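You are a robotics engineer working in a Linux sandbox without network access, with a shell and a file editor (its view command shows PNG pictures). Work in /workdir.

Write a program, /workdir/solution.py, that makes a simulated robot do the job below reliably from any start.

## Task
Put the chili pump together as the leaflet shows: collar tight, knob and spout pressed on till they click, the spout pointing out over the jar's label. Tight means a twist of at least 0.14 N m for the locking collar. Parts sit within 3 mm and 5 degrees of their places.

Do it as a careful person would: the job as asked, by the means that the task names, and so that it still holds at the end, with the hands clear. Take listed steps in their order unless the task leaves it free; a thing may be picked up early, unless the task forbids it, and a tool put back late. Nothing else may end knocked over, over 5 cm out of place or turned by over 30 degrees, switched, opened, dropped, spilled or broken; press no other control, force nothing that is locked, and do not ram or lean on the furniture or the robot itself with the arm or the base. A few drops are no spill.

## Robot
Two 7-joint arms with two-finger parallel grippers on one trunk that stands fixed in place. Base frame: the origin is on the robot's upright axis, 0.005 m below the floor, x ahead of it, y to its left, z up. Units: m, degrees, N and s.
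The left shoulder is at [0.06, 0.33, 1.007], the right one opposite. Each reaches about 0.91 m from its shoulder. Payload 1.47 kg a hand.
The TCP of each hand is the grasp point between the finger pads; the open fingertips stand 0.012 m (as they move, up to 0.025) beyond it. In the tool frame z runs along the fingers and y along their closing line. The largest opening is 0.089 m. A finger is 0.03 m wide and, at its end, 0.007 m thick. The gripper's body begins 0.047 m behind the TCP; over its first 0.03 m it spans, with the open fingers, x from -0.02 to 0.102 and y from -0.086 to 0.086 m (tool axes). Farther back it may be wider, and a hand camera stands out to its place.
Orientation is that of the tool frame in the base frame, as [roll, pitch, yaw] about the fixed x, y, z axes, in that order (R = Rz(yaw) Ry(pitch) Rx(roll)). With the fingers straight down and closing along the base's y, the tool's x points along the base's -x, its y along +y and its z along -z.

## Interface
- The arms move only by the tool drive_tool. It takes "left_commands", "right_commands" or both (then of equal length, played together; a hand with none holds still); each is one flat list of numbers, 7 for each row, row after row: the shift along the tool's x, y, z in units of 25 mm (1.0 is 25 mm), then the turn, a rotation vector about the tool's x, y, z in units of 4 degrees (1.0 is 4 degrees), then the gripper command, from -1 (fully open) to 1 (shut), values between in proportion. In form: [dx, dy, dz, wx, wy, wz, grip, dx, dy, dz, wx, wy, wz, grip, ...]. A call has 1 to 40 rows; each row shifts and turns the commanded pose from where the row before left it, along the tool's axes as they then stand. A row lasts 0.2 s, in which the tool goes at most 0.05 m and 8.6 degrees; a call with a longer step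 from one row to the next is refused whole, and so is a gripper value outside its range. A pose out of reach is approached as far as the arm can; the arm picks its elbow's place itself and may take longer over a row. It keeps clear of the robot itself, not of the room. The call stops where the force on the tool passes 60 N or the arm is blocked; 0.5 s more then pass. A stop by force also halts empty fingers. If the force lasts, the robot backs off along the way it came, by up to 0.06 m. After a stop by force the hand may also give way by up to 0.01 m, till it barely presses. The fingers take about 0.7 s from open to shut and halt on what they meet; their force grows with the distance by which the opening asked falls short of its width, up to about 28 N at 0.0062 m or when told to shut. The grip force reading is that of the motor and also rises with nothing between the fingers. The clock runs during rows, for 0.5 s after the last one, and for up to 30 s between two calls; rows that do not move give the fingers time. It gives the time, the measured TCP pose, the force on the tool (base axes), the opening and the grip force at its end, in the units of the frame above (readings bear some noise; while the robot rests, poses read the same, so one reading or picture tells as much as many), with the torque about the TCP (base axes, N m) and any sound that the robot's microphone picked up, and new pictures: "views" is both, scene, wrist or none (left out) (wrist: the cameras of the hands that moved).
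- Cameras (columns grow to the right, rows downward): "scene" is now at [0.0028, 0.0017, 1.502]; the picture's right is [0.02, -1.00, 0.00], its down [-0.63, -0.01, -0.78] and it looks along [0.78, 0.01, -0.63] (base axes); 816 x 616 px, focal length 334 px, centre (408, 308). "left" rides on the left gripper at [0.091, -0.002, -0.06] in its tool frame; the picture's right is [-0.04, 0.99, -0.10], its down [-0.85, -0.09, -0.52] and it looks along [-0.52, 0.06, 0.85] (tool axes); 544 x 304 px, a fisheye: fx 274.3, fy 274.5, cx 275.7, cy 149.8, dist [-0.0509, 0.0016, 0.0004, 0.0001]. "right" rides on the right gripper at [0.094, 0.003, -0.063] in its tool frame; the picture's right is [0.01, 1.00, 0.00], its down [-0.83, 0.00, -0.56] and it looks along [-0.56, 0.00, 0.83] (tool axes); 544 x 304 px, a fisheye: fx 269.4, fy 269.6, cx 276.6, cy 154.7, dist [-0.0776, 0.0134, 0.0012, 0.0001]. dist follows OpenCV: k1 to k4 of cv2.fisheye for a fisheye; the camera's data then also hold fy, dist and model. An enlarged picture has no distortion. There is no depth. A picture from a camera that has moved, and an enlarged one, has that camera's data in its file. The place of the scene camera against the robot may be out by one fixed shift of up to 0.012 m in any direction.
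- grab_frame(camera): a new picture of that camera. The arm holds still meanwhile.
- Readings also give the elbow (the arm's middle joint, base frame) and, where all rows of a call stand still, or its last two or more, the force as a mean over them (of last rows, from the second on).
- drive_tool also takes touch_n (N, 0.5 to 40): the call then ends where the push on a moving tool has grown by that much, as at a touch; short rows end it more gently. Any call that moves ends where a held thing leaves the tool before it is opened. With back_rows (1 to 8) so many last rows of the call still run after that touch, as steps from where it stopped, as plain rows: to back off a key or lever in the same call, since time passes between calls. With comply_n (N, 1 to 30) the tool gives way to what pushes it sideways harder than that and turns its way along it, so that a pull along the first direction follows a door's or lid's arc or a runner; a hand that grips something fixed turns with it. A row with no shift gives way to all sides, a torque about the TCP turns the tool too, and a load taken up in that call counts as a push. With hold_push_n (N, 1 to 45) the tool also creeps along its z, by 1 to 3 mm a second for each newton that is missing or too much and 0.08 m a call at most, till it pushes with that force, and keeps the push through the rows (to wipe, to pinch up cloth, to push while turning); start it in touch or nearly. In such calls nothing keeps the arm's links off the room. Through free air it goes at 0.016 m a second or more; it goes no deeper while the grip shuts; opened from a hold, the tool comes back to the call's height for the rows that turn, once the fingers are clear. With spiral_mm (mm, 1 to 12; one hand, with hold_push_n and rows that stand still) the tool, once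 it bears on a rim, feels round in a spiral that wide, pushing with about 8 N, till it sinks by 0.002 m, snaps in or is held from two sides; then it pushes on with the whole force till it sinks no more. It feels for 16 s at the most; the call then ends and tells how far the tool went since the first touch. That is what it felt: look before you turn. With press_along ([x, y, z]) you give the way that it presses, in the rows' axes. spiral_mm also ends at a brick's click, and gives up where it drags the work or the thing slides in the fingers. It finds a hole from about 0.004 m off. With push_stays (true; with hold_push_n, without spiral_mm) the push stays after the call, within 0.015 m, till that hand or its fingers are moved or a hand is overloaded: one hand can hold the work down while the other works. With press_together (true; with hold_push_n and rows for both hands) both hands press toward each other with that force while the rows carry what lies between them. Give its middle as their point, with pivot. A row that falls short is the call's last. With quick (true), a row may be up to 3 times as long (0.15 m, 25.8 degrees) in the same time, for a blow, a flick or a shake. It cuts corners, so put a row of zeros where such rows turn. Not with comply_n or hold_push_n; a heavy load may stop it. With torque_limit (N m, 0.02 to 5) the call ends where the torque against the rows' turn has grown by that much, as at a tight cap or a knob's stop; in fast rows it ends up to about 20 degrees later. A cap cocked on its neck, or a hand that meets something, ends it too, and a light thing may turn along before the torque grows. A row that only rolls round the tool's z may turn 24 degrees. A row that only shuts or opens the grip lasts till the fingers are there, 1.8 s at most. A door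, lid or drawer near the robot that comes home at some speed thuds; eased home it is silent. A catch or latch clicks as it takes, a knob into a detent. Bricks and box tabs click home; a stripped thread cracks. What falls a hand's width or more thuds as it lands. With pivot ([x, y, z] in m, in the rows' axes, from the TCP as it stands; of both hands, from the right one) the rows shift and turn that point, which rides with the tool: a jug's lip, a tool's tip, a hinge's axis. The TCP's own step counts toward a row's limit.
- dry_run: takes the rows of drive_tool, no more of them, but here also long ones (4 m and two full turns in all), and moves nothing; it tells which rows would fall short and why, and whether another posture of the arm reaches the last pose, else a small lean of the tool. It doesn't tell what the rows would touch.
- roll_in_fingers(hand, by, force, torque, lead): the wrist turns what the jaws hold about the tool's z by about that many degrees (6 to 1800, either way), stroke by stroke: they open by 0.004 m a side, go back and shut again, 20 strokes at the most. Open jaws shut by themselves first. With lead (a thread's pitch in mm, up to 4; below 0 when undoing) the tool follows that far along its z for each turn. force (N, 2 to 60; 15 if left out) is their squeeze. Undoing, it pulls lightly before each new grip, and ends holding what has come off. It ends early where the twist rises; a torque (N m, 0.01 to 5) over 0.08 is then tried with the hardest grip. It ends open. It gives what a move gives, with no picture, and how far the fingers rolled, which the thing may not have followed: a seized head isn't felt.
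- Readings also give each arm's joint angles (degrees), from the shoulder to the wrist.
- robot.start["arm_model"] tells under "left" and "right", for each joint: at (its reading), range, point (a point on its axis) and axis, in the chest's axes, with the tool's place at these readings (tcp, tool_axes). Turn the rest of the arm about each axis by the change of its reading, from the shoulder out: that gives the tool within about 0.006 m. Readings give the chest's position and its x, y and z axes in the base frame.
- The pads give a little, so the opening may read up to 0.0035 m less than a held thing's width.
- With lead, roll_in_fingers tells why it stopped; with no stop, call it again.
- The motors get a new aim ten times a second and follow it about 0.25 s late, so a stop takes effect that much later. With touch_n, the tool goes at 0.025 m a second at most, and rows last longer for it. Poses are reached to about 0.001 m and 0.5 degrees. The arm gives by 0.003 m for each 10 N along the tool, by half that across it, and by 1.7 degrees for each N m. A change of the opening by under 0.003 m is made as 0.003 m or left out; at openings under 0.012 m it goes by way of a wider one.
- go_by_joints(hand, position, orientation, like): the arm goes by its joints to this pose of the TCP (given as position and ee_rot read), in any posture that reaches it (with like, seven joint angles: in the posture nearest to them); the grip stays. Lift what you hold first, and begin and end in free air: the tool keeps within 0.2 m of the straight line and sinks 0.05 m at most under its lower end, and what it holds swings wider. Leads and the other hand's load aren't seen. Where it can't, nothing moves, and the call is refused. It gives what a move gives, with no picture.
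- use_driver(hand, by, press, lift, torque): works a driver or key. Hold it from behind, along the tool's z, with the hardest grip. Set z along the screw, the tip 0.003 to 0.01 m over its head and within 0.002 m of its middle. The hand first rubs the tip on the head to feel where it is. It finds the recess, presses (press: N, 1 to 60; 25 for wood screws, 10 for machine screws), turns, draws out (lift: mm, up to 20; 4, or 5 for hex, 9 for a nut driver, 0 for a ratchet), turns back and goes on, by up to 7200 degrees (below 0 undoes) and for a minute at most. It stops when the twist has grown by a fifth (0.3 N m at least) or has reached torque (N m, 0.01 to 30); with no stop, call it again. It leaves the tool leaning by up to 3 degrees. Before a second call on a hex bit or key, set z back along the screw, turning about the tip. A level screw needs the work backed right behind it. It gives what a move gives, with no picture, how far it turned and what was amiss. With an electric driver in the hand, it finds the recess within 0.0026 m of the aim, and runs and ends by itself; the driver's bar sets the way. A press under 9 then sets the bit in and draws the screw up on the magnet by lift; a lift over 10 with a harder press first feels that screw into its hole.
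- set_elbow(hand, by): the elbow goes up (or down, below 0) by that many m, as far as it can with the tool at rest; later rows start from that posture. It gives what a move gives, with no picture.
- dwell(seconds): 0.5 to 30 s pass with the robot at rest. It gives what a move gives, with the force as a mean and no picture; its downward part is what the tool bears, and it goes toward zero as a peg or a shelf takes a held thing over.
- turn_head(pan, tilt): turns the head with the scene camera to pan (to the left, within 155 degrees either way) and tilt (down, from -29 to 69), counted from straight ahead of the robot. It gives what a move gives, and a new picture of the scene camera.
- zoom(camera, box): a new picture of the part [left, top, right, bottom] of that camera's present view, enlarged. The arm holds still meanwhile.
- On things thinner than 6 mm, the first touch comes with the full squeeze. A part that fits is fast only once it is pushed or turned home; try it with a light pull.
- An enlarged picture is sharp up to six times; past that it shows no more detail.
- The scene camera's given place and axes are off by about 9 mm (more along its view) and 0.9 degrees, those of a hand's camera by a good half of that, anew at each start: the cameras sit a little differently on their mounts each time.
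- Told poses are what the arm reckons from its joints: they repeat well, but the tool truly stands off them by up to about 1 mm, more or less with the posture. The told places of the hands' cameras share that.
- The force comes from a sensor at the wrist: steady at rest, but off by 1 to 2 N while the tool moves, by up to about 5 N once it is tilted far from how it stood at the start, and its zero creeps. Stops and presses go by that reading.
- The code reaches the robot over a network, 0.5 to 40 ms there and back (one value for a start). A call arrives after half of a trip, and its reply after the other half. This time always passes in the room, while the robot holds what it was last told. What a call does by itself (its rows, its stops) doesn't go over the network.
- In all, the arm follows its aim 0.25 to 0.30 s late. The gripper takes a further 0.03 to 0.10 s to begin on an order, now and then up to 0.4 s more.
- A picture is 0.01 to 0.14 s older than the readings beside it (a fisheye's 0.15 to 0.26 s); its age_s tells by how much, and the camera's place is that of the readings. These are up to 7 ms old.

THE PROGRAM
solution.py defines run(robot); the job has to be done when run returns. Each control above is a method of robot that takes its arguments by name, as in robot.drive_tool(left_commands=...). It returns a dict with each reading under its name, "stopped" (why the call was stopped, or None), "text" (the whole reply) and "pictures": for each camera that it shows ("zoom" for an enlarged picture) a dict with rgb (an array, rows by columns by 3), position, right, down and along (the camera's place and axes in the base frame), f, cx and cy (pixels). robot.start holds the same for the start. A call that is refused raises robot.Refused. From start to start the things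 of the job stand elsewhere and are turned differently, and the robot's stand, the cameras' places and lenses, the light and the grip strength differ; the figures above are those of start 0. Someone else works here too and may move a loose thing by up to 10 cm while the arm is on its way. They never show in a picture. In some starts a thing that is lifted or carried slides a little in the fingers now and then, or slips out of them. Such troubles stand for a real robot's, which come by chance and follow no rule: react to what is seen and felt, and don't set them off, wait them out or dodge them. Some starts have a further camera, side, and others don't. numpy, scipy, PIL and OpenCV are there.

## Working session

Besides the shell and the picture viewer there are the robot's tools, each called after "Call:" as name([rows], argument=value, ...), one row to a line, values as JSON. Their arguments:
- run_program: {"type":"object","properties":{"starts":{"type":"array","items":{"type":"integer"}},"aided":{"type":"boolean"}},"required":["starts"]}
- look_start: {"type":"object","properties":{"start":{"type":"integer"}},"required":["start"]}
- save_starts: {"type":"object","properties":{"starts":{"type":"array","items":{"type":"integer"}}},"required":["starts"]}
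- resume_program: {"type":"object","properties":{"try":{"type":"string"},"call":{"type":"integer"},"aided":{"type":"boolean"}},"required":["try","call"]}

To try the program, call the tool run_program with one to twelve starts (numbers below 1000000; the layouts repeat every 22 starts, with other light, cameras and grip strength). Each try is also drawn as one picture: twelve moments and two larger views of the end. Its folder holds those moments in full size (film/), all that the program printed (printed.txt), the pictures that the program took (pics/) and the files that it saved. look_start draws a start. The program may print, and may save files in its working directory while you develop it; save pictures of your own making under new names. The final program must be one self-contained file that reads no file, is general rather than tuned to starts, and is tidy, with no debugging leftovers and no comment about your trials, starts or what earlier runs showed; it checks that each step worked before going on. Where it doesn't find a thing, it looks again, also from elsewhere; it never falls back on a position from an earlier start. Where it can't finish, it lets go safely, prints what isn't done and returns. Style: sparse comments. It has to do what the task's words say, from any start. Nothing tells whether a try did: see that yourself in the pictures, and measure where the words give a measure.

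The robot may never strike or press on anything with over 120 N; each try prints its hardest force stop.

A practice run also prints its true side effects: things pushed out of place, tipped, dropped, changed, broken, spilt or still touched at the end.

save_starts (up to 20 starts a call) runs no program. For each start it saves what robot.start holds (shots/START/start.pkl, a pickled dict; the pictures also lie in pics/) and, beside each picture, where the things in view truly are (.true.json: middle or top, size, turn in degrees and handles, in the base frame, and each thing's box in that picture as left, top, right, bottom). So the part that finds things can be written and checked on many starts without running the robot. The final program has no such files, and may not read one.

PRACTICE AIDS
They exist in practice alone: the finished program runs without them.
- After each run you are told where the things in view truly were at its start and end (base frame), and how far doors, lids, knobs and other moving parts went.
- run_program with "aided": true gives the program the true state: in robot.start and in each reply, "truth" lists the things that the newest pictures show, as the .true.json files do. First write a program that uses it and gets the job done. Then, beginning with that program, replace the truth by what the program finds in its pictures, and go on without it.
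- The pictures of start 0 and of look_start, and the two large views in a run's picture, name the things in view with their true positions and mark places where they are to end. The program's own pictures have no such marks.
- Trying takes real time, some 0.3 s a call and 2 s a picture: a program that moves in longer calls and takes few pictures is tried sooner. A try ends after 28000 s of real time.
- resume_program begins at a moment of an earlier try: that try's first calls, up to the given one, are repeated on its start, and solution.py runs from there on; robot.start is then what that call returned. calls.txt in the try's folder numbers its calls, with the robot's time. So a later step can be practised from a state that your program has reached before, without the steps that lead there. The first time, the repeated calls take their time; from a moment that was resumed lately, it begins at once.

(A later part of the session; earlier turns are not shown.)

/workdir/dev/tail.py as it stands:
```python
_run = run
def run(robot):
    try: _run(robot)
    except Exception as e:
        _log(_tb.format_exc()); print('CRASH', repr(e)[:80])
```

```bash
cd /workdir && cat dev/mk.sh && wc -l src/*
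```

```text
#!/bin/bash
cd /workdir; if [ "$1" = final ]; then cat src/*.py > solution.py; else cat src/*.py dev/debug.py $@ dev/tail.py > solution.py; fi; python -m py_compile solution.py; wc -l solution.py
   266 src/a_geom.py
   113 src/b_shapes.py
   142 src/c_fit.py
   101 src/d_search.py
   128 src/e_arm.py
   143 src/f_world.py
   332 src/g_plan.py
   148 src/h_rig.py
   278 src/i_eyes.py
   599 src/j_job.py
  2250 total
```

```bash
cd /workdir && diff -r /tmp/src_045 src; ls; ls runs 2>/dev/null | tail -30
```

```text
diff -r /tmp/src_045/d_search.py src/d_search.py
99c99
<     """Masks of the blue, the red and the dark pixels."""
---
>     """How many times bluer, redder and darker than the table each pixel is."""
101,102c101
<     blue, red = b > 1.4 * r, r > 1.7 * g
<     return {'blue': blue, 'red': red, 'dark': (np.maximum(r, b) < 0.75) & ~red}
---
>     return {'blue': b / r, 'red': r / g, 'dark': max(np.percentile(g, 75), 1) / g * (r < 1.5 * g)}
diff -r /tmp/src_045/g_plan.py src/g_plan.py
206c206,208
<         return self.pick(name, slack + 0.5) if not choice.arm and slack < 1 else best_of([choice], f'no hand can take the {name}')
---
>         if not choice.arm and slack >= 1:
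>             raise Lost(f'no hand can take the {name}')
>         return choice if choice.arm else self.pick(name, slack + 0.5)
diff -r /tmp/src_045/i_eyes.py src/i_eyes.py
66,67c66,67
<     def find_board(self):
<         """The blue board's known size also tells how high the table is."""
---
>     def blue_patches(self):
>         """Where the board may lie. Its known size tells how far away it is."""
71,85c71,91
<         blue = cv2.morphologyEx(colours(view, white)['blue'].astype(np.uint8), cv2.MORPH_OPEN, np.ones((3, 3)))
<         _, labels, stats, _ = cv2.connectedComponentsWithStats(blue)
<         for label in 1 + np.argsort(-stats[1:, cv2.CC_STAT_AREA])[:8]:
<             flat = view.on_level(np.argwhere(labels == label)[:, ::-1], view.eye[2] - 1) - view.eye
<             centre, sides, yaw = cv2.minAreaRect(flat[:, :2].astype(np.float32))
<             toward = np.r_[centre, -1] * 2 * BOARD_HALF[0] / max(*sides, 1e-6)
<             if 0.55 * max(sides) < min(sides) < 0.9 * max(sides) and 0.6 < norm(toward) < 1.4:
<                 views = [self.rig.zoom('scene', view.eye + toward, 0.2)]
<                 T = shift(*view.eye + toward - BOARD_TOP * UP) @ turn('z', yaw + 90 * (sides[1] > sides[0]))
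<                 boards = [Thing('board', SHAPES['board'], T @ spin, (0.03, 0.03, 0.03, 0.1, 0.1, 8)) for spin in spins((0, 180))]
<                 scores = [trial(board, views, (), (0.015, 0.008, 0.004, 0.002, 0.001)) for board in boards]
<                 if max(scores) > LIKELY:
<                     self.world.things['board'] = boards[np.argmax(scores)]
<                     return True
<         return False
---
>         for least in (1.25, 1.4, 1.12, 1.6, 1, 1.9):
>             blue = cv2.morphologyEx(np.uint8(colours(view, white)['blue'] > least), cv2.MORPH_OPEN, np.ones((3, 3)))
>             _, labels, stats, _ = cv2.connectedComponentsWithStats(blue)
>             for label in 1 + np.argsort(-stats[1:, cv2.CC_STAT_AREA])[:8]:
>                 flat = view.on_level(np.argwhere(labels == label)[:, ::-1], view.eye[2] - 1) - view.eye
>                 centre, sides, yaw = cv2.minAreaRect(flat[:, :2].astype(np.float32))
>                 toward = np.r_[centre, -1] * 2 * BOARD_HALF[0] / max(*sides, 1e-6)
>                 if 0.55 * max(sides) < min(sides) < 0.9 * max(sides) and 0.6 < norm(toward) < 1.4:
>                     yield shift(*view.eye + toward - BOARD_TOP * UP) @ turn('z', yaw + 90 * (sides[1] > sides[0]))
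> 
>     def find_board(self):
>         """The board also tells how high the table is."""
>         best = (LIKELY, None)
>         for T in self.blue_patches():
>             views = [self.rig.zoom('scene', T[:3, 3], 0.2)]
>             for spin in spins((0, 180)):
>                 board = Thing('board', SHAPES['board'], T @ spin, (0.03, 0.03, 0.03, 0.1, 0.1, 8))
>                 best = max(best, (trial(board, views, (), (0.015, 0.008, 0.004, 0.002, 0.001)), board), key=lambda guess: guess[0])
>         if best[1]:
>             self.world.things['board'] = best[1]
>         return bool(best[1])
148c154
<             seen += list(view.sample(colours(view, self.whites.get(view.camera.name, 128))[colour].astype(np.float32), pixels))
---
>             seen += list(view.sample(np.float32(colours(view, self.whites.get(view.camera.name, 128))[colour]), pixels) > 1.27)
171c177
<         shown = sum(len(view.trace(thing, others)[0]) for view in views) / len(thing.shape.edges)
---
>         shown = sum(min(len(view.trace(thing, others)[0]) / len(thing.shape.edges), 0.55) for view in views)
__pycache__
dev
pics
rec
runs
shots
solution.py
src
start0
view
044_start122
044_start123
044_start124
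044_start125
044_start126
044_start127
045_start128
045_start129
045_start130
045_start131
045_start132
045_start133
045_start134
045_start135
045_start136
045_start137
045_start138
045_start139
046_start140
046_start141
046_start142
046_start143
046_start144
046_start145
046_start146
046_start147
046_start148
046_start149
046_start150
046_start151
```

```bash
cd /workdir && dev/mk.sh && cat src/i_eyes.py && cat src/d_search.py
```

```text
2345 solution.py


# ---------------------------------------------------------------- finding things

SURE, LIKELY = 0.58, 0.45  # shares of a thing's edges that must show
CLOSING_IN = (0.0055, 0.003, 0.0015, 0.0008, 0.0005)
LEANS = spins(range(0, 360, 30)) @ turn('y', 12) @ spins(range(0, -360, -30))
LETTERS = np.array(list(itertools.product(np.linspace(-0.032, 0.032, 33), [-0.0705], np.linspace(0.067, 0.081, 4))))


def rests(name, oddness=0):
    """The ways in which a thing may be tilted as it lies: the usual ones (0), also rarer ones (1), or any (2)."""
    usual = ON_ITS_SIDE if name == 'spout' else [np.eye(4)]
    if not oddness or name not in ORDER:
        return usual
    if oddness == 2:
        return [turn('y', tilt) @ spin for tilt in range(10, 180, 20)
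                for spin in spins(np.linspace(0, 360, 1 if name in ROUND else round(18 * np.sin(np.radians(tilt))), endpoint=False))]
    if name == 'spout':
        return usual + [np.eye(4)] + [turn('y', b) @ turn('z', a) for a in (-20, 20) for b in (-115, -80, 80, 115)]
    if name == 'body':
        return usual + [turn(axis, s * a) for axis in 'xy' for s in (-1, 1) for a in (20, 42, 62, 80)]
    return usual + [turn('y', a) for a in ((25, 75, 90, 105) if name == 'plunger' else (22, 90, 160, 180))]


def doubt_of(name):
    return (0.006, 0.006, 0.004, *(10 if name in ORDER else 0.3,) * 2, 8)


def trial(thing, views, others, reaches):
    """Fits a guess without keeping any change to the cameras; tells how well it shows."""
    stands = [view.camera.pose for view in views]
    fit([thing], views, reaches, others)
    score = agreement(thing, views, others)
    for view, stand in zip(views, stands):
        view.camera.pose = stand
    return score


class Eyes:
    def __init__(self, rig, world):
        self.rig, self.world = rig, world
        self.whites = {}
        self.backdrop, self.first_seen = [], {}  # views and places from before anything was moved

    def calibrate_hand(self, arm):
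        """Finds how a hand's camera truly sits, from how it sees its own fingers."""
        rig, views = self.rig, []
        camera, mount = Thing(arm.name, None, np.eye(4), (0.006,) * 3 + (0.4,) * 3), rig.mounts[arm.name]
        for width, sides in ((0.02, [0]), (0.055, [-1, 1]), (OPEN, [-1, 1])):
            rig.grip(arm, width)
            width, tool = rig.width(arm), rig.tool(arm)
            for side in sides:
                view = rig.zoom(arm.name, apply(tool, (0, side * (width / 2 + 0.004), fingertip(width) - 0.016)), 0.034)
                if view:
                    view.told, view.camera, view.screens = mount, camera, []
                    view.marks = [Thing('fingers', finger_outline(width), np.eye(4))]
                    views.append(view)
        camera.pose = shift(*-best_shift([(view, view.marks[0]) for view in views], 0.02, 0.00125) @ mount[:3, :3])
        fit([], views, (0.0015, 0.001, 0.0006, 0.0004, 0.0003))
        if np.mean([agreement(view.marks[0], [view]) for view in views]) < LIKELY:
            return False
        rig.corrections[arm.name] = camera.pose
        return True

    def blue_patches(self):
        """Where the board may lie. Its known size tells how far away it is."""
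        view = self.rig.overview()
        width, height = view.size
        white = np.median(view.rgb[height // 4:height // 2, width // 3:2 * width // 3].reshape(-1, 3), axis=0)
        for least in (1.25, 1.4, 1.12, 1.6, 1, 1.9):
            blue = cv2.morphologyEx(np.uint8(colours(view, white)['blue'] > least), cv2.MORPH_OPEN, np.ones((3, 3)))
            _, labels, stats, _ = cv2.connectedComponentsWithStats(blue)
            for label in 1 + np.argsort(-stats[1:, cv2.CC_STAT_AREA])[:8]:
                flat = view.on_level(np.argwhere(labels == label)[:, ::-1], view.eye[2] - 1) - view.eye
                centre, sides, yaw = cv2.minAreaRect(flat[:, :2].astype(np.float32))
                toward = np.r_[centre, -1] * 2 * BOARD_HALF[0] / max(*sides, 1e-6)
                if 0.55 * max(sides) < min(sides) < 0.9 * max(sides) and 0.6 < norm(toward) < 1.4:
                    yield shift(*view.eye + toward - BOARD_TOP * UP) @ turn('z', yaw + 90 * (sides[1] > sides[0]))

    def find_board(self):
        """The board also tells how high the table is."""
        best = (LIKELY, None)
        for T in self.blue_patches():
            views = [self.rig.zoom('scene', T[:3, 3], 0.2)]
            for spin in spins((0, 180)):
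                board = Thing('board', SHAPES['board'], T @ spin, (0.03, 0.03, 0.03, 0.1, 0.1, 8))
                best = max(best, (trial(board, views, (), (0.015, 0.008, 0.004, 0.002, 0.001)), board), key=lambda guess: guess[0])
        if best[1]:
            self.world.things['board'] = best[1]
        return bool(best[1])

    def find_table(self):
        """The table begins at the strongest straight edge before the board, and goes on as far as its plain colour."""
        world, view, board = self.world, self.rig.overview(), self.world.things['board']
        spots = np.stack(np.meshgrid(np.arange(0.2, 1.2, 0.004), np.arange(-1.1, 1.1, 0.004), [board.at[2]]), -1)[:, :, 0]
        pixels = view.project(spots)[0]
        above, seen = view.sample(view.blurred(1.2), pixels), view.holds(pixels)
        for screen in view.screens:
            seen[seen] = ~screen.hides(spots[seen], view.eye, 0.01)
        near, edges = seen & (norm(spots - board.at) < 0.5), []
        brightening = np.gradient(above.sum(-1), axis=1)[near]
        for axes in spins(np.arange(-40, 40, 0.5))[:, :2, :2]:
            steps, depths = np.histogram((spots[near] - board.at)[:, :2] @ axes[:, 0], 50, (-0.45, -0.05), weights=brightening)
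            edges.append((steps.max(), board.at[:2] + depths[steps.argmax() + 1] * axes[:, 0], axes))
        _, origin, axes = max(edges, key=lambda edge: edge[0])
        depth, side = np.moveaxis((spots[..., :2] - origin) @ axes, -1, 0)
        rough = cv2.morphologyEx(above, cv2.MORPH_GRADIENT, np.ones((3, 3))).max(-1)
        plain = seen & (depth > 0) & (rough < 3 + 2 * np.percentile(rough[near & (depth > 0)], 30))
        count, labels = cv2.connectedComponents(cv2.morphologyEx(plain.astype(np.uint8), cv2.MORPH_OPEN, np.ones((5, 5))))
        top = labels == 1 + np.bincount(labels[near], minlength=2)[1:].argmax()
        colour = above[top].mean(0)
        for patch in (labels == label for label in range(1, count)):
            if patch.sum() > 400 and depth[patch].min() < 0.05 and angle(above[patch].mean(0), colour) < 3:
                top |= patch
        top |= norm(spots - board.at) < 0.35
        world.set_table([origin + axes @ (d, s) for d in (0, depth[top].max()) for s in (side[top].min(), side[top].max())])

    def match_cameras(self, more=()):
        """Brings the cameras, above all the head's, into line with each other, by what they see now and in more views."""
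        rig, world = self.rig, self.world
        board, things = world.things['board'], world.besides('leaflet')
        views = rig.shoot(world.focus, 0.26)
        scene, *hands = views
        cameras = {view.camera.name: view.camera for view in views}
        error = best_shift([(view, board) for view in hands], 0.056, 0.004) if len(things) == 1 else np.zeros(3)
        for thing in things:
            thing.pose, thing.doubt = shift(*error) @ thing.pose, (0.02,) * 3 + doubt_of(thing.name)[3:]
        scene.camera.pose, scene.camera.doubt = inv(scene.told) @ shift(*error) @ scene.pose, (0.012,) * 3 + (2,) * 3
        for view in hands:
            view.camera.doubt = (0.00003,) * 3 + (0.3 if more else 0.04,) * 3
            view.camera.hinge = inv(view.told) @ rig.pads(rig.named[view.camera.name])
        for view in more:
            view.camera = cameras.get(view.camera.name, view.camera)
        fit(things, [*views, *more], (0.008, 0.005, 0.003, 0.002, 0.0015, 0.001))
        if agreement(board, hands, things) < 0.35:
            return False
        rig.corrections.update({name: camera.pose for name, camera in cameras.items()})
        self.find_table()
        for view in views:
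            pixels = view.project(view.visible(world.ground(board.at, 0.5, 0.02), things))[0]
            self.whites[view.camera.name] = np.median(view.sample(view.rgb, pixels), axis=0)
        return True

    def tint(self, thing, views):
        """How far the knob is red and the collar dark where they are thought to be."""
        colour = {'knob': 'red', 'collar': 'dark'}.get(thing.name)
        if not colour:
            return 1
        points = thing.point(thing.shape.middle + 0.6 * (thing.shape.points - thing.shape.middle))
        seen = []
        for view in views:
            pixels = view.project(view.visible(points, self.world.besides(thing.name)))[0]
            seen += list(view.sample(np.float32(colours(view, self.whites.get(view.camera.name, 128))[colour]), pixels) > 1.27)
        return min(1, 2 * np.sum(seen) / (len(seen) + 1))

    def remember(self):
        self.backdrop = [view for y in (-0.45, 0.45, 0) for view in self.rig.shoot(self.world.focus + (0, y, 0), 0.26)]
        self.first_seen = {name: thing.middle for name, thing in self.world.things.items() if name in ORDER}

    def earlier(self, view):
        """The view as it was before anything was moved; blank where that is not known."""
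        old = copy.copy(view)
        old.rgb, old.blurs = np.full_like(view.rgb, 128), {}
        points = view.eye + 0.6 * view.rays(np.indices(view.size).T)
        for kept in self.backdrop:
            if norm(kept.eye - view.eye) < 0.004:
                pixels = kept.project(points)[0]
                np.copyto(old.rgb, kept.sample(kept.rgb, pixels), where=kept.holds(pixels)[..., None])
        return old

    def believe(self, thing, views):
        """How well a guess shows, less if it is sunk, afloat, mostly hidden, or made of edges that were always there."""
        others = self.world.besides(thing.name)
        solid = [other for other in others if other.name in ('jar', 'body', 'board', 'leaflet', *self.world.fitted)]
        amiss = abs(self.world.clearance(thing.point(thing.shape.points), solid).min())
        shown = sum(min(len(view.trace(thing, others)[0]) / len(thing.shape.edges), 0.55) for view in views)
        score = agreement(thing, views, others)
        if norm(self.first_seen.get(thing.name, thing.middle) - thing.middle) > 0.02:
            score -= 0.6 * max(agreement(thing, self.backdrop, others) - 0.15, 0)
        return score * self.tint(thing, views) * np.clip(1.5 - amiss / 0.012, 0, 1) * min(shown / 0.7, 1)

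    def best_guess(self, name, views, oddness, centre, radius, height=None):
        world, best, step = self.world, (0, None), search_step(SHAPES[name])
        spots, lift = world.ground(centre, radius, step), 0.4 * SHAPES[name].radius * UP
        if height is not None:
            spots[:, 2] = height
        for view in views:
            in_sight = view.visible(spots + lift, world.besides(name, 'board') if height is None else ()) - lift
            earlier = oddness and name in self.first_seen and self.earlier(view)
            for T in search(view, name, rests(name, oddness), in_sight, earlier, 8 * max(oddness, 1)):
                thing = Thing(name, SHAPES[name], T, doubt_of(name))
                trial(thing, views, world.besides(name), step * np.array([1.5, 1, 0.5, 0.25]))
                best = max(best, (self.believe(thing, views), thing), key=lambda guess: guess[0])
            if best[0] > SURE:
                break
        return best

    def close_views(self, thing):
        return self.rig.shoot(thing.middle, max(0.05, 1.15 * thing.shape.radius))

    def check(self, thing, views):
        """Refines a thing's pose in close views; tells how well it shows."""
        others = self.world.besides(thing.name)
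        thing.doubt, thing.hinge = doubt_of(thing.name), None
        fit([thing], views, CLOSING_IN, others)
        score = agreement(thing, views, others)
        if thing.name in ORDER[1:] and 0.4 < score < 0.72:  # one end may lie on something
            foot = shift(*thing.middle[:2], thing.point(thing.shape.points)[:, 2].min())
            for T in [foot @ resting(thing.shape, lean @ thing.pose) for lean in (*LEANS[::2], *LEANS @ LEANS)]:
                guess = Thing(thing.name, thing.shape, T, thing.doubt)
                better = trial(guess, views, others, CLOSING_IN)
                if better > score + 0.04:
                    score, thing.pose = better, guess.pose
        if thing.name in ('collar', 'knob') and thing.middle[2] < self.world.level + 0.15:
            over = make(thing.name, thing.pose @ shift(z=2 * thing.shape.halves[0, 2]) @ DOWN)
            if sum(view.support(over, others) - view.support(thing, others) for view in views) @ (-0.5, 1) > 0:
                thing.pose = over.pose  # only the holes tell which way up it lies
        if angle(thing.pose[:3, 2], UP) < 2:
            thing.pose = shift(*thing.middle) @ pose(levelled(thing.pose)[:3, :3]) @ shift(*-thing.shape.middle)
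        return score * self.tint(thing, views)

    def confirm(self, name):
        """Whether a thing is still where it was last seen."""
        thing = copy.copy(self.world.things.get(name))
        if thing and self.check(thing, self.close_views(thing)) > SURE:
            self.world.things[name] = thing
            return True
        return False

    def gauge(self, name):
        """Whether a part is seen in its place, at any depth, or cocked where it enters."""
        world, seat = self.world, self.world.seat(name)
        _, high, _, yaw = world.misfit(name)
        poses = [shift(z=z) @ seat @ turn('z', yaw) for z in (np.clip(high, 0, ENTRY[name]), *np.arange(0, ENTRY[name], 0.005))]
        poses += [poses[-1] @ shift(z=0.002) @ lean for lean in LEANS]
        guesses = [Thing(name, SHAPES[name], T, (0.0008, 0.0008, 0.004, 4, 4, 8)) for T in poses]
        views = self.rig.shoot(guesses[-1].middle, 0.085)
        scores = [trial(guess, views, world.besides(), CLOSING_IN) - 0.004 * angle(T[:3, 2], UP) for guess, T in zip(guesses, poses)]
        if max(scores) > SURE:
            world.things[name] = guesses[np.argmax(scores)]
        return max(scores) > SURE

    def compare(self, part, height):
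        """Judges a part and what it goes into in the same pictures; gives them if the latter shows well."""
        world = self.world
        base = copy.copy(world.things['jar' if part.name == 'body' else 'body'])
        base.doubt, base.hinge = doubt_of('jar'), None
        views = self.rig.shoot(apply(world.seat(part.name), UP * height), 0.14 if part.name == 'body' else 0.085)
        fit([part, base], views, CLOSING_IN, world.besides(base.name, part.name))
        if agreement(base, views, world.besides()) > LIKELY:
            world.things[base.name] = base
            world.reseat()
            return views

    def judge(self, thing):
        views = self.close_views(thing)
        self.check(thing, views)
        return self.believe(thing, views), thing

    def seek(self, name, centre, radius, oddness, height=None):
        """Searches fresh pictures around a point; gives the score and the best guess."""
        score, thing = self.best_guess(name, self.rig.shoot(centre, radius), oddness, centre, 1.4 * radius, height)
        return self.judge(thing) if score > 0.33 else (0, None)

    def read_label(self):
        """Turns the jar's frame so that its -y side is the lettered one; tells whether that could be seen."""
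        jar, votes = self.world.things['jar'], 0
        for view, side in itertools.product(self.close_views(jar), (1, -1)):
            points = view.visible(jar.point(LETTERS * [1, side, 1]), self.world.besides())
            if len(points) > len(LETTERS) / 2:
                a, b = (view.sample(view.blurred(1.2), view.project(points + step * jar.pose[:3, 0])[0]) for step in (-0.002, 0.002))
                stripes = np.median(np.abs(a - b)[:, 1] / (a + b)[:, 1])
                facing = unit(view.eye - points.mean(0)) @ jar.pose[:3, 1] * -side
                votes += side * max(facing - 0.15, 0) * min(stripes / 0.014 - 1, 2)
        if votes < 0:
            jar.pose = jar.pose @ turn('z', 180)
        return abs(votes) > 0.15


# ---------------------------------------------------------------- searching pictures

def edge_maps(view, spread):
    """For eight directions, stacked: how near each pixel is to an edge of that direction."""
    image = view.blurred(max(0.8, round(spread / 4, 1)))
    dx, dy = cv2.Sobel(image, -1, 1, 0), cv2.Sobel(image, -1, 0, 1)
    xx, yy, xy = (dx * dx).sum(-1), (dy * dy).sum(-1), (dx * dy).sum(-1)
    size, direction = np.sqrt(xx + yy), 0.5 * np.arctan2(2 * xy, xx - yy)
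    floor = max(2.5 * np.percentile(size, 35), 8)
    thin = cv2.Canny(dx.astype(np.int16), dy.astype(np.int16), 0.5 * floor, floor, L2gradient=True) > 0
    strength = thin * size ** 2 / (size ** 2 + floor ** 2)
    maps = []
    for k in range(8):
        near = (strength * (np.abs(np.cos(direction - k * np.pi / 8)) > 0.945)).astype(np.float32)
        for i in range(int(np.ceil(spread))):
            near = np.maximum(near, cv2.dilate(near, None) * np.float32(1 - 0.6 / spread))
        maps.append(near)
    return np.vstack([np.pad((maps[k] - 0.4 * maps[k - 4])[1:-1, 1:-1], 1) for k in range(8)])


def match(view, maps, thing, moves):
    """How well the thing's outline meets edges after each of these shifts."""
    if len(moves) > 20000:
        return np.concatenate([match(view, maps, thing, half) for half in np.array_split(moves, 2)])
    _, points, _, normals, _ = view.trace(thing)
    if len(points) < 12:
        return np.zeros(len(moves))
    some = slice(None, None, 1 + len(points) // 110)
    layer = np.round(np.arctan2(normals[some, 1], normals[some, 0]) / np.pi * 8) % 8 * view.size[1]
    axes = view.pose[:3, :3] * [view.f, view.f, 1]
    x, y, z = (np.add.outer(a, b, dtype=np.float32)
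               for a, b in zip((moves @ axes).T, ((points[some] - view.eye) @ axes).T))
    rows = np.clip(y / z + np.float32(view.centre[1]), 0, int(view.size[1]) - 1) + layer.astype(np.float32)
    return cv2.remap(maps, x / z + np.float32(view.centre[0]), rows, cv2.INTER_NEAREST).mean(1)


def best_shift(pairs, span, step):
    """The one shift that best lays each thing's outline on the edges in its view."""
    moves = np.array(list(itertools.product(np.arange(-span, span + step / 2, step), repeat=3)))
    total = 0
    for view, thing in pairs:
        spread = np.clip(1.5 * step * view.f / norm(thing.at - view.eye), 2, 20)
        total += match(view, edge_maps(view, spread), thing, moves)
    return moves[np.argmax(total)]


def resting(shape, T):
    """The turned shape with its middle over the origin and its lowest point at height zero."""
    return shift(*-apply(T, shape.middle)[:2], -apply(T, shape.points)[:, 2].min()) @ T


def search_step(shape):
    return 0.002 + 0.035 * shape.radius


def search(view, name, tilts, spots, earlier, count):
    """The likeliest poses of a thing that rests at one of the spots, tilted in one of these ways. Earlier edges count less."""
    if not len(spots):
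        return []
    shape, step = SHAPES[name], search_step(SHAPES[name])
    scale = view.f / np.median(view.project(spots)[1])
    spread = np.clip(1.1 * step * scale, 2, 14)
    maps = edge_maps(view, spread)
    if earlier:
        maps *= 1 - 0.75 * np.clip(2 * edge_maps(earlier, spread), 0, 1) * (maps > 0)
    busy = cv2.blur(maps.reshape(8, -1, view.size[0]).max(0), (int(1.5 * shape.radius * scale) + 1,) * 2)
    busy = view.sample(busy, view.project(spots + 0.4 * shape.radius * UP)[0])
    spots = spots[np.argsort(-busy)[:min((busy > 0.15).sum(), 120000 // len(tilts))]]
    groups = np.unique(np.floor(spots[:, :2] * scale / view.f / 0.2), axis=0, return_inverse=True)[1].ravel()
    found = []
    for tilt in tilts:
        is_round = name in ROUND and abs(tilt[2, 2]) > 0.99
        turns = 1 if is_round else 2 * round(0.55 * np.pi * shape.radius / step)
        for yaw in np.linspace(0, 360, turns, endpoint=False)[:turns // 2 if name == 'jar' else None]:
            stance = resting(shape, turn('z', yaw) @ tilt)
            for near in (spots[groups == group] for group in np.unique(groups)):
                scores = match(view, maps, Thing(name, shape, shift(*near.mean(0)) @ stance), near - near.mean(0))
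                for _ in range(4 if is_round else 1):
                    best = scores.argmax()
                    found.append((scores[best], shift(*near[best]) @ stance))
                    scores = scores * (norm(near - near[best]) > 0.012)
    kept = []
    for score, T in sorted(found, key=lambda item: -item[0])[:40 * count]:
        if len(kept) < count and score > 0.1 and all(gap(name, T, other) > 3 * step for other in kept):
            kept.append(T)
    return kept


def gap(name, A, B):
    """How far the ends of a thing lie apart in two poses."""
    ends = np.array([(0, 0, 1), (0, 0, -1)] + ([] if name in ROUND else [(0, 1, 0), (0, -1, 0)]))
    ends = SHAPES[name].middle * (UP if name in ROUND else 1) + 0.8 * SHAPES[name].radius * ends
    return norm(apply(A, ends) - apply(B, ends)).max()


def colours(view, white):
    """How many times bluer, redder and darker than the table each pixel is."""
    r, g, b = (cv2.blur(view.rgb, (3, 3)) / white + 0.05).transpose(2, 0, 1)
    return {'blue': b / r, 'red': r / g, 'dark': max(np.percentile(g, 75), 1) / g * (r < 1.5 * g)}
```

```bash
cd /workdir && cat dev/debug.py; cat dev/s.sh dev/v.sh
```

```text
# ======== dev hooks
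import time as _t, pickle as _p, traceback as _tb
np.set_printoptions(precision=4, suppress=True, linewidth=170)
_D = dict(n=0, truth={}, views=[], job=None, depth=0)
def _log(*a):
    with open('log.txt', 'a') as f: print(f"{_D['job'].rig.state['time_s']:6.1f}" if _D['job'] else '', ' ' * _D['depth'], *a, file=f)
def _pz(T): return f"{T[:3,3].round(4)} lean {angle(T[:3,2],UP):.1f}@{heading(T[:3,2]):.0f} x@{heading(T[:3,0]):.1f}"
_call = Rig.call
def call(self, control, **k):
    r = _call(self, control, **k)
    for t in r.get('truth') or []: _D['truth'][t['name'].split()[-1]] = t
    if control not in ('zoom', 'grab_frame'):
        h = k.get('hand') or ('left' if 'left_commands' in k else 'right')
        extra = [l.split('; the commanded')[0].replace('the force on the tool changed by as much as was asked', 'TOUCH') for l in r['text'].split('\n') if not l.startswith(('left_', 'right_', 'chest', 'head', 'time_s', 'stops so far', 'truth', 'left joints', 'right joints'))]
        o = {a: b for a, b in k.items() if not a.endswith('commands') and a not in ('pivot', 'press_along', 'position', 'orientation', 'hand')}
        if 'like' in o: o = ('LIKE', np.round(o['like']), r[h + '_joint angles'])
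        if _D['job']:
            a = [a for a in self.arms if a.name == h][0]; c = inside(_D['job'].world.walls, a.chain(np.array([r[h + '_joint angles']]))[0]).min()
            if c < .1: extra.append(f'WALL {c:.3f}')
        _log('.', h[0], len(k.get(h + '_commands', [])) // 7, o or '', r[h + '_position'], r[h + '_ee_rot'], 'F', r[h + '_force'], 'M', r[h + '_torque'], 'w', r[h + '_gripper_width'], *extra)
    return r
Rig.call = call
def _draw(tag, views, things):
    ims = []
    for v in views:
        im = v.rgb.copy()
        for t in things:
            for p in v.trace(t, _D['job'].world.besides())[2]: cv2.circle(im, tuple(int(x) for x in np.round(p * 16)), 14, (0, 255, 0), -1, cv2.LINE_AA, 4)
        ims.append(np.pad(im, ((0, max(0, 616 - im.shape[0])), (0, 0), (0, 0)))[:616])
    _D['n'] += 1
    if ims: cv2.imwrite(f"d{_D['n']:03d}_{tag}.jpg", np.hstack(ims)[..., ::-1], [1, 80])
    return f"d{_D['n']:03d}"
_shoot = Rig.shoot
def shoot(self, *a):
    _D['views'] = _shoot(self, *a); return _D['views']
Rig.shoot = shoot
def _err(t):
    tr = _D['truth'].get(t.name)
    return '' if not tr else f"err {((t.middle - tr['centre']) * 1000).round(1)} true yaw {tr['yaw']} tilt {tr['tilt']}"
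def _wrap(cls, name, after=None, before=None):
    f = getattr(cls, name)
    def g(self, *a, **k):
        if cls is Job: _D['job'] = self if hasattr(self, 'rig') else None
        if before is not False: _log(name, before(self, *a) if before else '')
        _D['depth'] += 1; t0 = _t.process_time()
        try: r = f(self, *a, **k)
        except Trouble as e:
            if not hasattr(e, 'seen'): e.seen = 1; _log('TROUBLE in', name, e)
            raise
        finally: _D['depth'] -= 1
        if after: _log(name, '->', after(self, r, *a), f'{_t.process_time() - t0:.1f}s')
        return r
    setattr(cls, name, g)
def _dump(tag):
    j = _D['job']; w = j.world
    _p.dump(dict(things={n: t.pose for n, t in w.things.items()}, fitted=w.fitted, level=w.level, table=w.table, angles=[j.rig.reading(a,'joint angles') for a in j.rig.arms], tools=[j.rig.tool(a) for a in j.rig.arms],
                 load=j.load and (j.load.arm.name, j.load.name, j.load.grasp, j.load.width)), open(f"w{_D['n']:03d}_{tag}.pkl", 'wb')); return f"w{_D['n']:03d}"
_wrap(Eyes, 'calibrate_hand', lambda s, r, arm: (r, (offset(s.rig.corrections[arm.name], np.eye(4)) * [1000, 1000, 1000, 57.3, 57.3, 57.3]).round(2)), False)
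_wrap(Eyes, 'match_cameras', lambda s, r, *a: (r, s.world.level, (offset(s.rig.corrections['scene'], np.eye(4)) * [1000, 1000, 1000, 57.3, 57.3, 57.3]).round(2), list(s.world.things), _draw('survey', _D['views'], s.world.besides())), False)
_wrap(Eyes, 'check', lambda s, r, t, v: f"{t.name} {r:.2f} {_pz(t.pose)} tint {s.tint(t, v):.2f} {_err(t)} {_draw(t.name, _D['views'], [t])}", False)
_wrap(Eyes, 'best_guess', lambda s, r, n, v, odd, *a: f"{n} odd{odd} {a[0].round(2)} h={a[2]} {r[0]:.2f} {r[1] and _err(r[1])} {_keep(s, r, n, v, odd, a)}", False)
_wrap(Eyes, 'seek', lambda s, r, n, *a: f"{r[0]:.2f} old {r[1] and agreement(r[1], s.backdrop, s.world.besides(n)) if s.backdrop else 0}"[:14], False)
def _keep(s, r, n, v, odd, a):
    tr = _D['truth'].get(n)
    if not s.backdrop or not tr or np.abs(tr['centre'] - a[0])[:2].max() > .7 * a[1] or (a[2] is None) != (tr['centre'][2] < s.world.level + .11): return ''
    def pack(v): return dict(rgb=cv2.imencode('.jpg', v.rgb, [1, 97])[1], f=v.f, cx=v.centre[0] + .5, cy=v.centre[1] + .5, pose=v.pose, name=v.camera.name)
    _D['n'] += 1
    _p.dump(dict(views=[pack(x) for x in v], backdrop=[pack(x) for x in s.backdrop], first=s.first_seen, whites=s.whites, args=(n, odd, *a), truth=tr), open(f"k{_D['n']:03d}.pkl", 'wb')); return _dump('seek')
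_wrap(Planner, 'pick', lambda s, r, *a: (r.arm.name, round(r.cost, 2), _pz(r.tools[0]), _pz(r.tools[1])), lambda s, *a: _dump('pick'))
_wrap(Planner, 'place', lambda s, r, *a: (_pz(r[0]), r[1]), lambda s, *a: _dump('place'))
_wrap(Job, 'prepare')
_wrap(Eyes, 'find_board', lambda s, r: (r, r and _pz(s.world.things['board'].pose)), False)
_wrap(Eyes, 'read_label', lambda s, r: (r, _pz(s.world.things['jar'].pose)), False)
_wrap(Eyes, 'gauge', lambda s, r, n: f"{r} {agreement(s.world.things[n], _D['views'], s.world.besides()):.2f} {np.round(s.world.misfit(n), 4)} {_err(s.world.things[n])} {_draw('gauge', _D['views'], [s.world.things[n]])}", False)
_wrap(Job, 'travel', None, lambda s, arm, g, *a: arm.name + ' ' + _pz(g))
_wrap(Job, 'advance', lambda s, r, n: (n, r, np.round(s.world.misfit(n), 4)), lambda s, n: n)
_wrap(Job, 'look_at_load', lambda s, r: f"{agreement(s.world.things[s.load.name], _D['views'], s.world.besides()):.2f} {_pz(s.world.things[s.load.name].pose)} {_err(s.world.things[s.load.name])} {_draw('load', _D['views'], [s.world.things[s.load.name]])}", False)
_wrap(Job, 'align', lambda s, r, *a: f"{r is not None and _pz(r)} {_draw('align', _D['views'], [s.world.things[n] for n in {s.load.name, 'body'}])}")
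_wrap(Job, 'sink', lambda s, r, h: (r, round((s.rig.tool(s.load.arm) - h)[2, 3], 4)))
_wrap(Job, 'stroke', lambda s, r, *a: (r[0].name, _pz(r[1]), r[3]), False)
for _n in ('bear', 'straddle', 'snap', 'tighten', 'press', 'let_go', 'set_down', 'peek'): _wrap(Job, _n)
_wrap(Planner, 'way_back')
_way = Planner.way
def way(self, arm, angles, start, goal, points, things, *a):
    try: return _way(self, arm, angles, start, goal, points, things, *a)
    except Trouble:
        _log('NOWAY', _dump('way')); _p.dump((arm.name, angles, start, goal, points, [t.name for t in things], a), open(f"y{_D['n']:03d}.pkl", 'wb')); raise
Planner.way = way
#!/bin/bash
# s.sh RUN : short summary of each start of that run
for d in $(ls -d /workdir/runs/$1_start* | sort -V); do echo "== $(basename $d) $(tail -1 $d/printed.txt) adv=$(grep -c 'advance ->' $d/log.txt) wall=$(grep -o 'WALL [0-9.]*' $d/log.txt | sort | head -1)"; grep -E "TROUBLE|leant|thud|crack|NOWAY|Error|by force" $d/log.txt | sed -E 's/\. ([lr]) .* w [0-9.]+/\1/; s/  +/ /g' | cut -c1-150 | awk '{k=$0; sub(/^ *[0-9.]+/,"",k); if(c[k]++<2) print}' | head -${2:-8}; done
#!/bin/bash
# v.sh RUN START FROM TO : log lines between two robot times, shortened
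awk -v a=$3 -v b=$4 '$1+0>=a && $1+0<=b' /workdir/runs/$1_start$2/log.txt | sed -E "s/ +/ /g; s/stopped in row//; s/\((left|right) hand\)//; s/np.float64//g; s/\('LIKE', array\(([^)]*)\), [^)]*\)/LIKE\1/; s/, /,/g; s/hold_push_n/hp/; s/'//g" | cut -c1-${5:-170}
```

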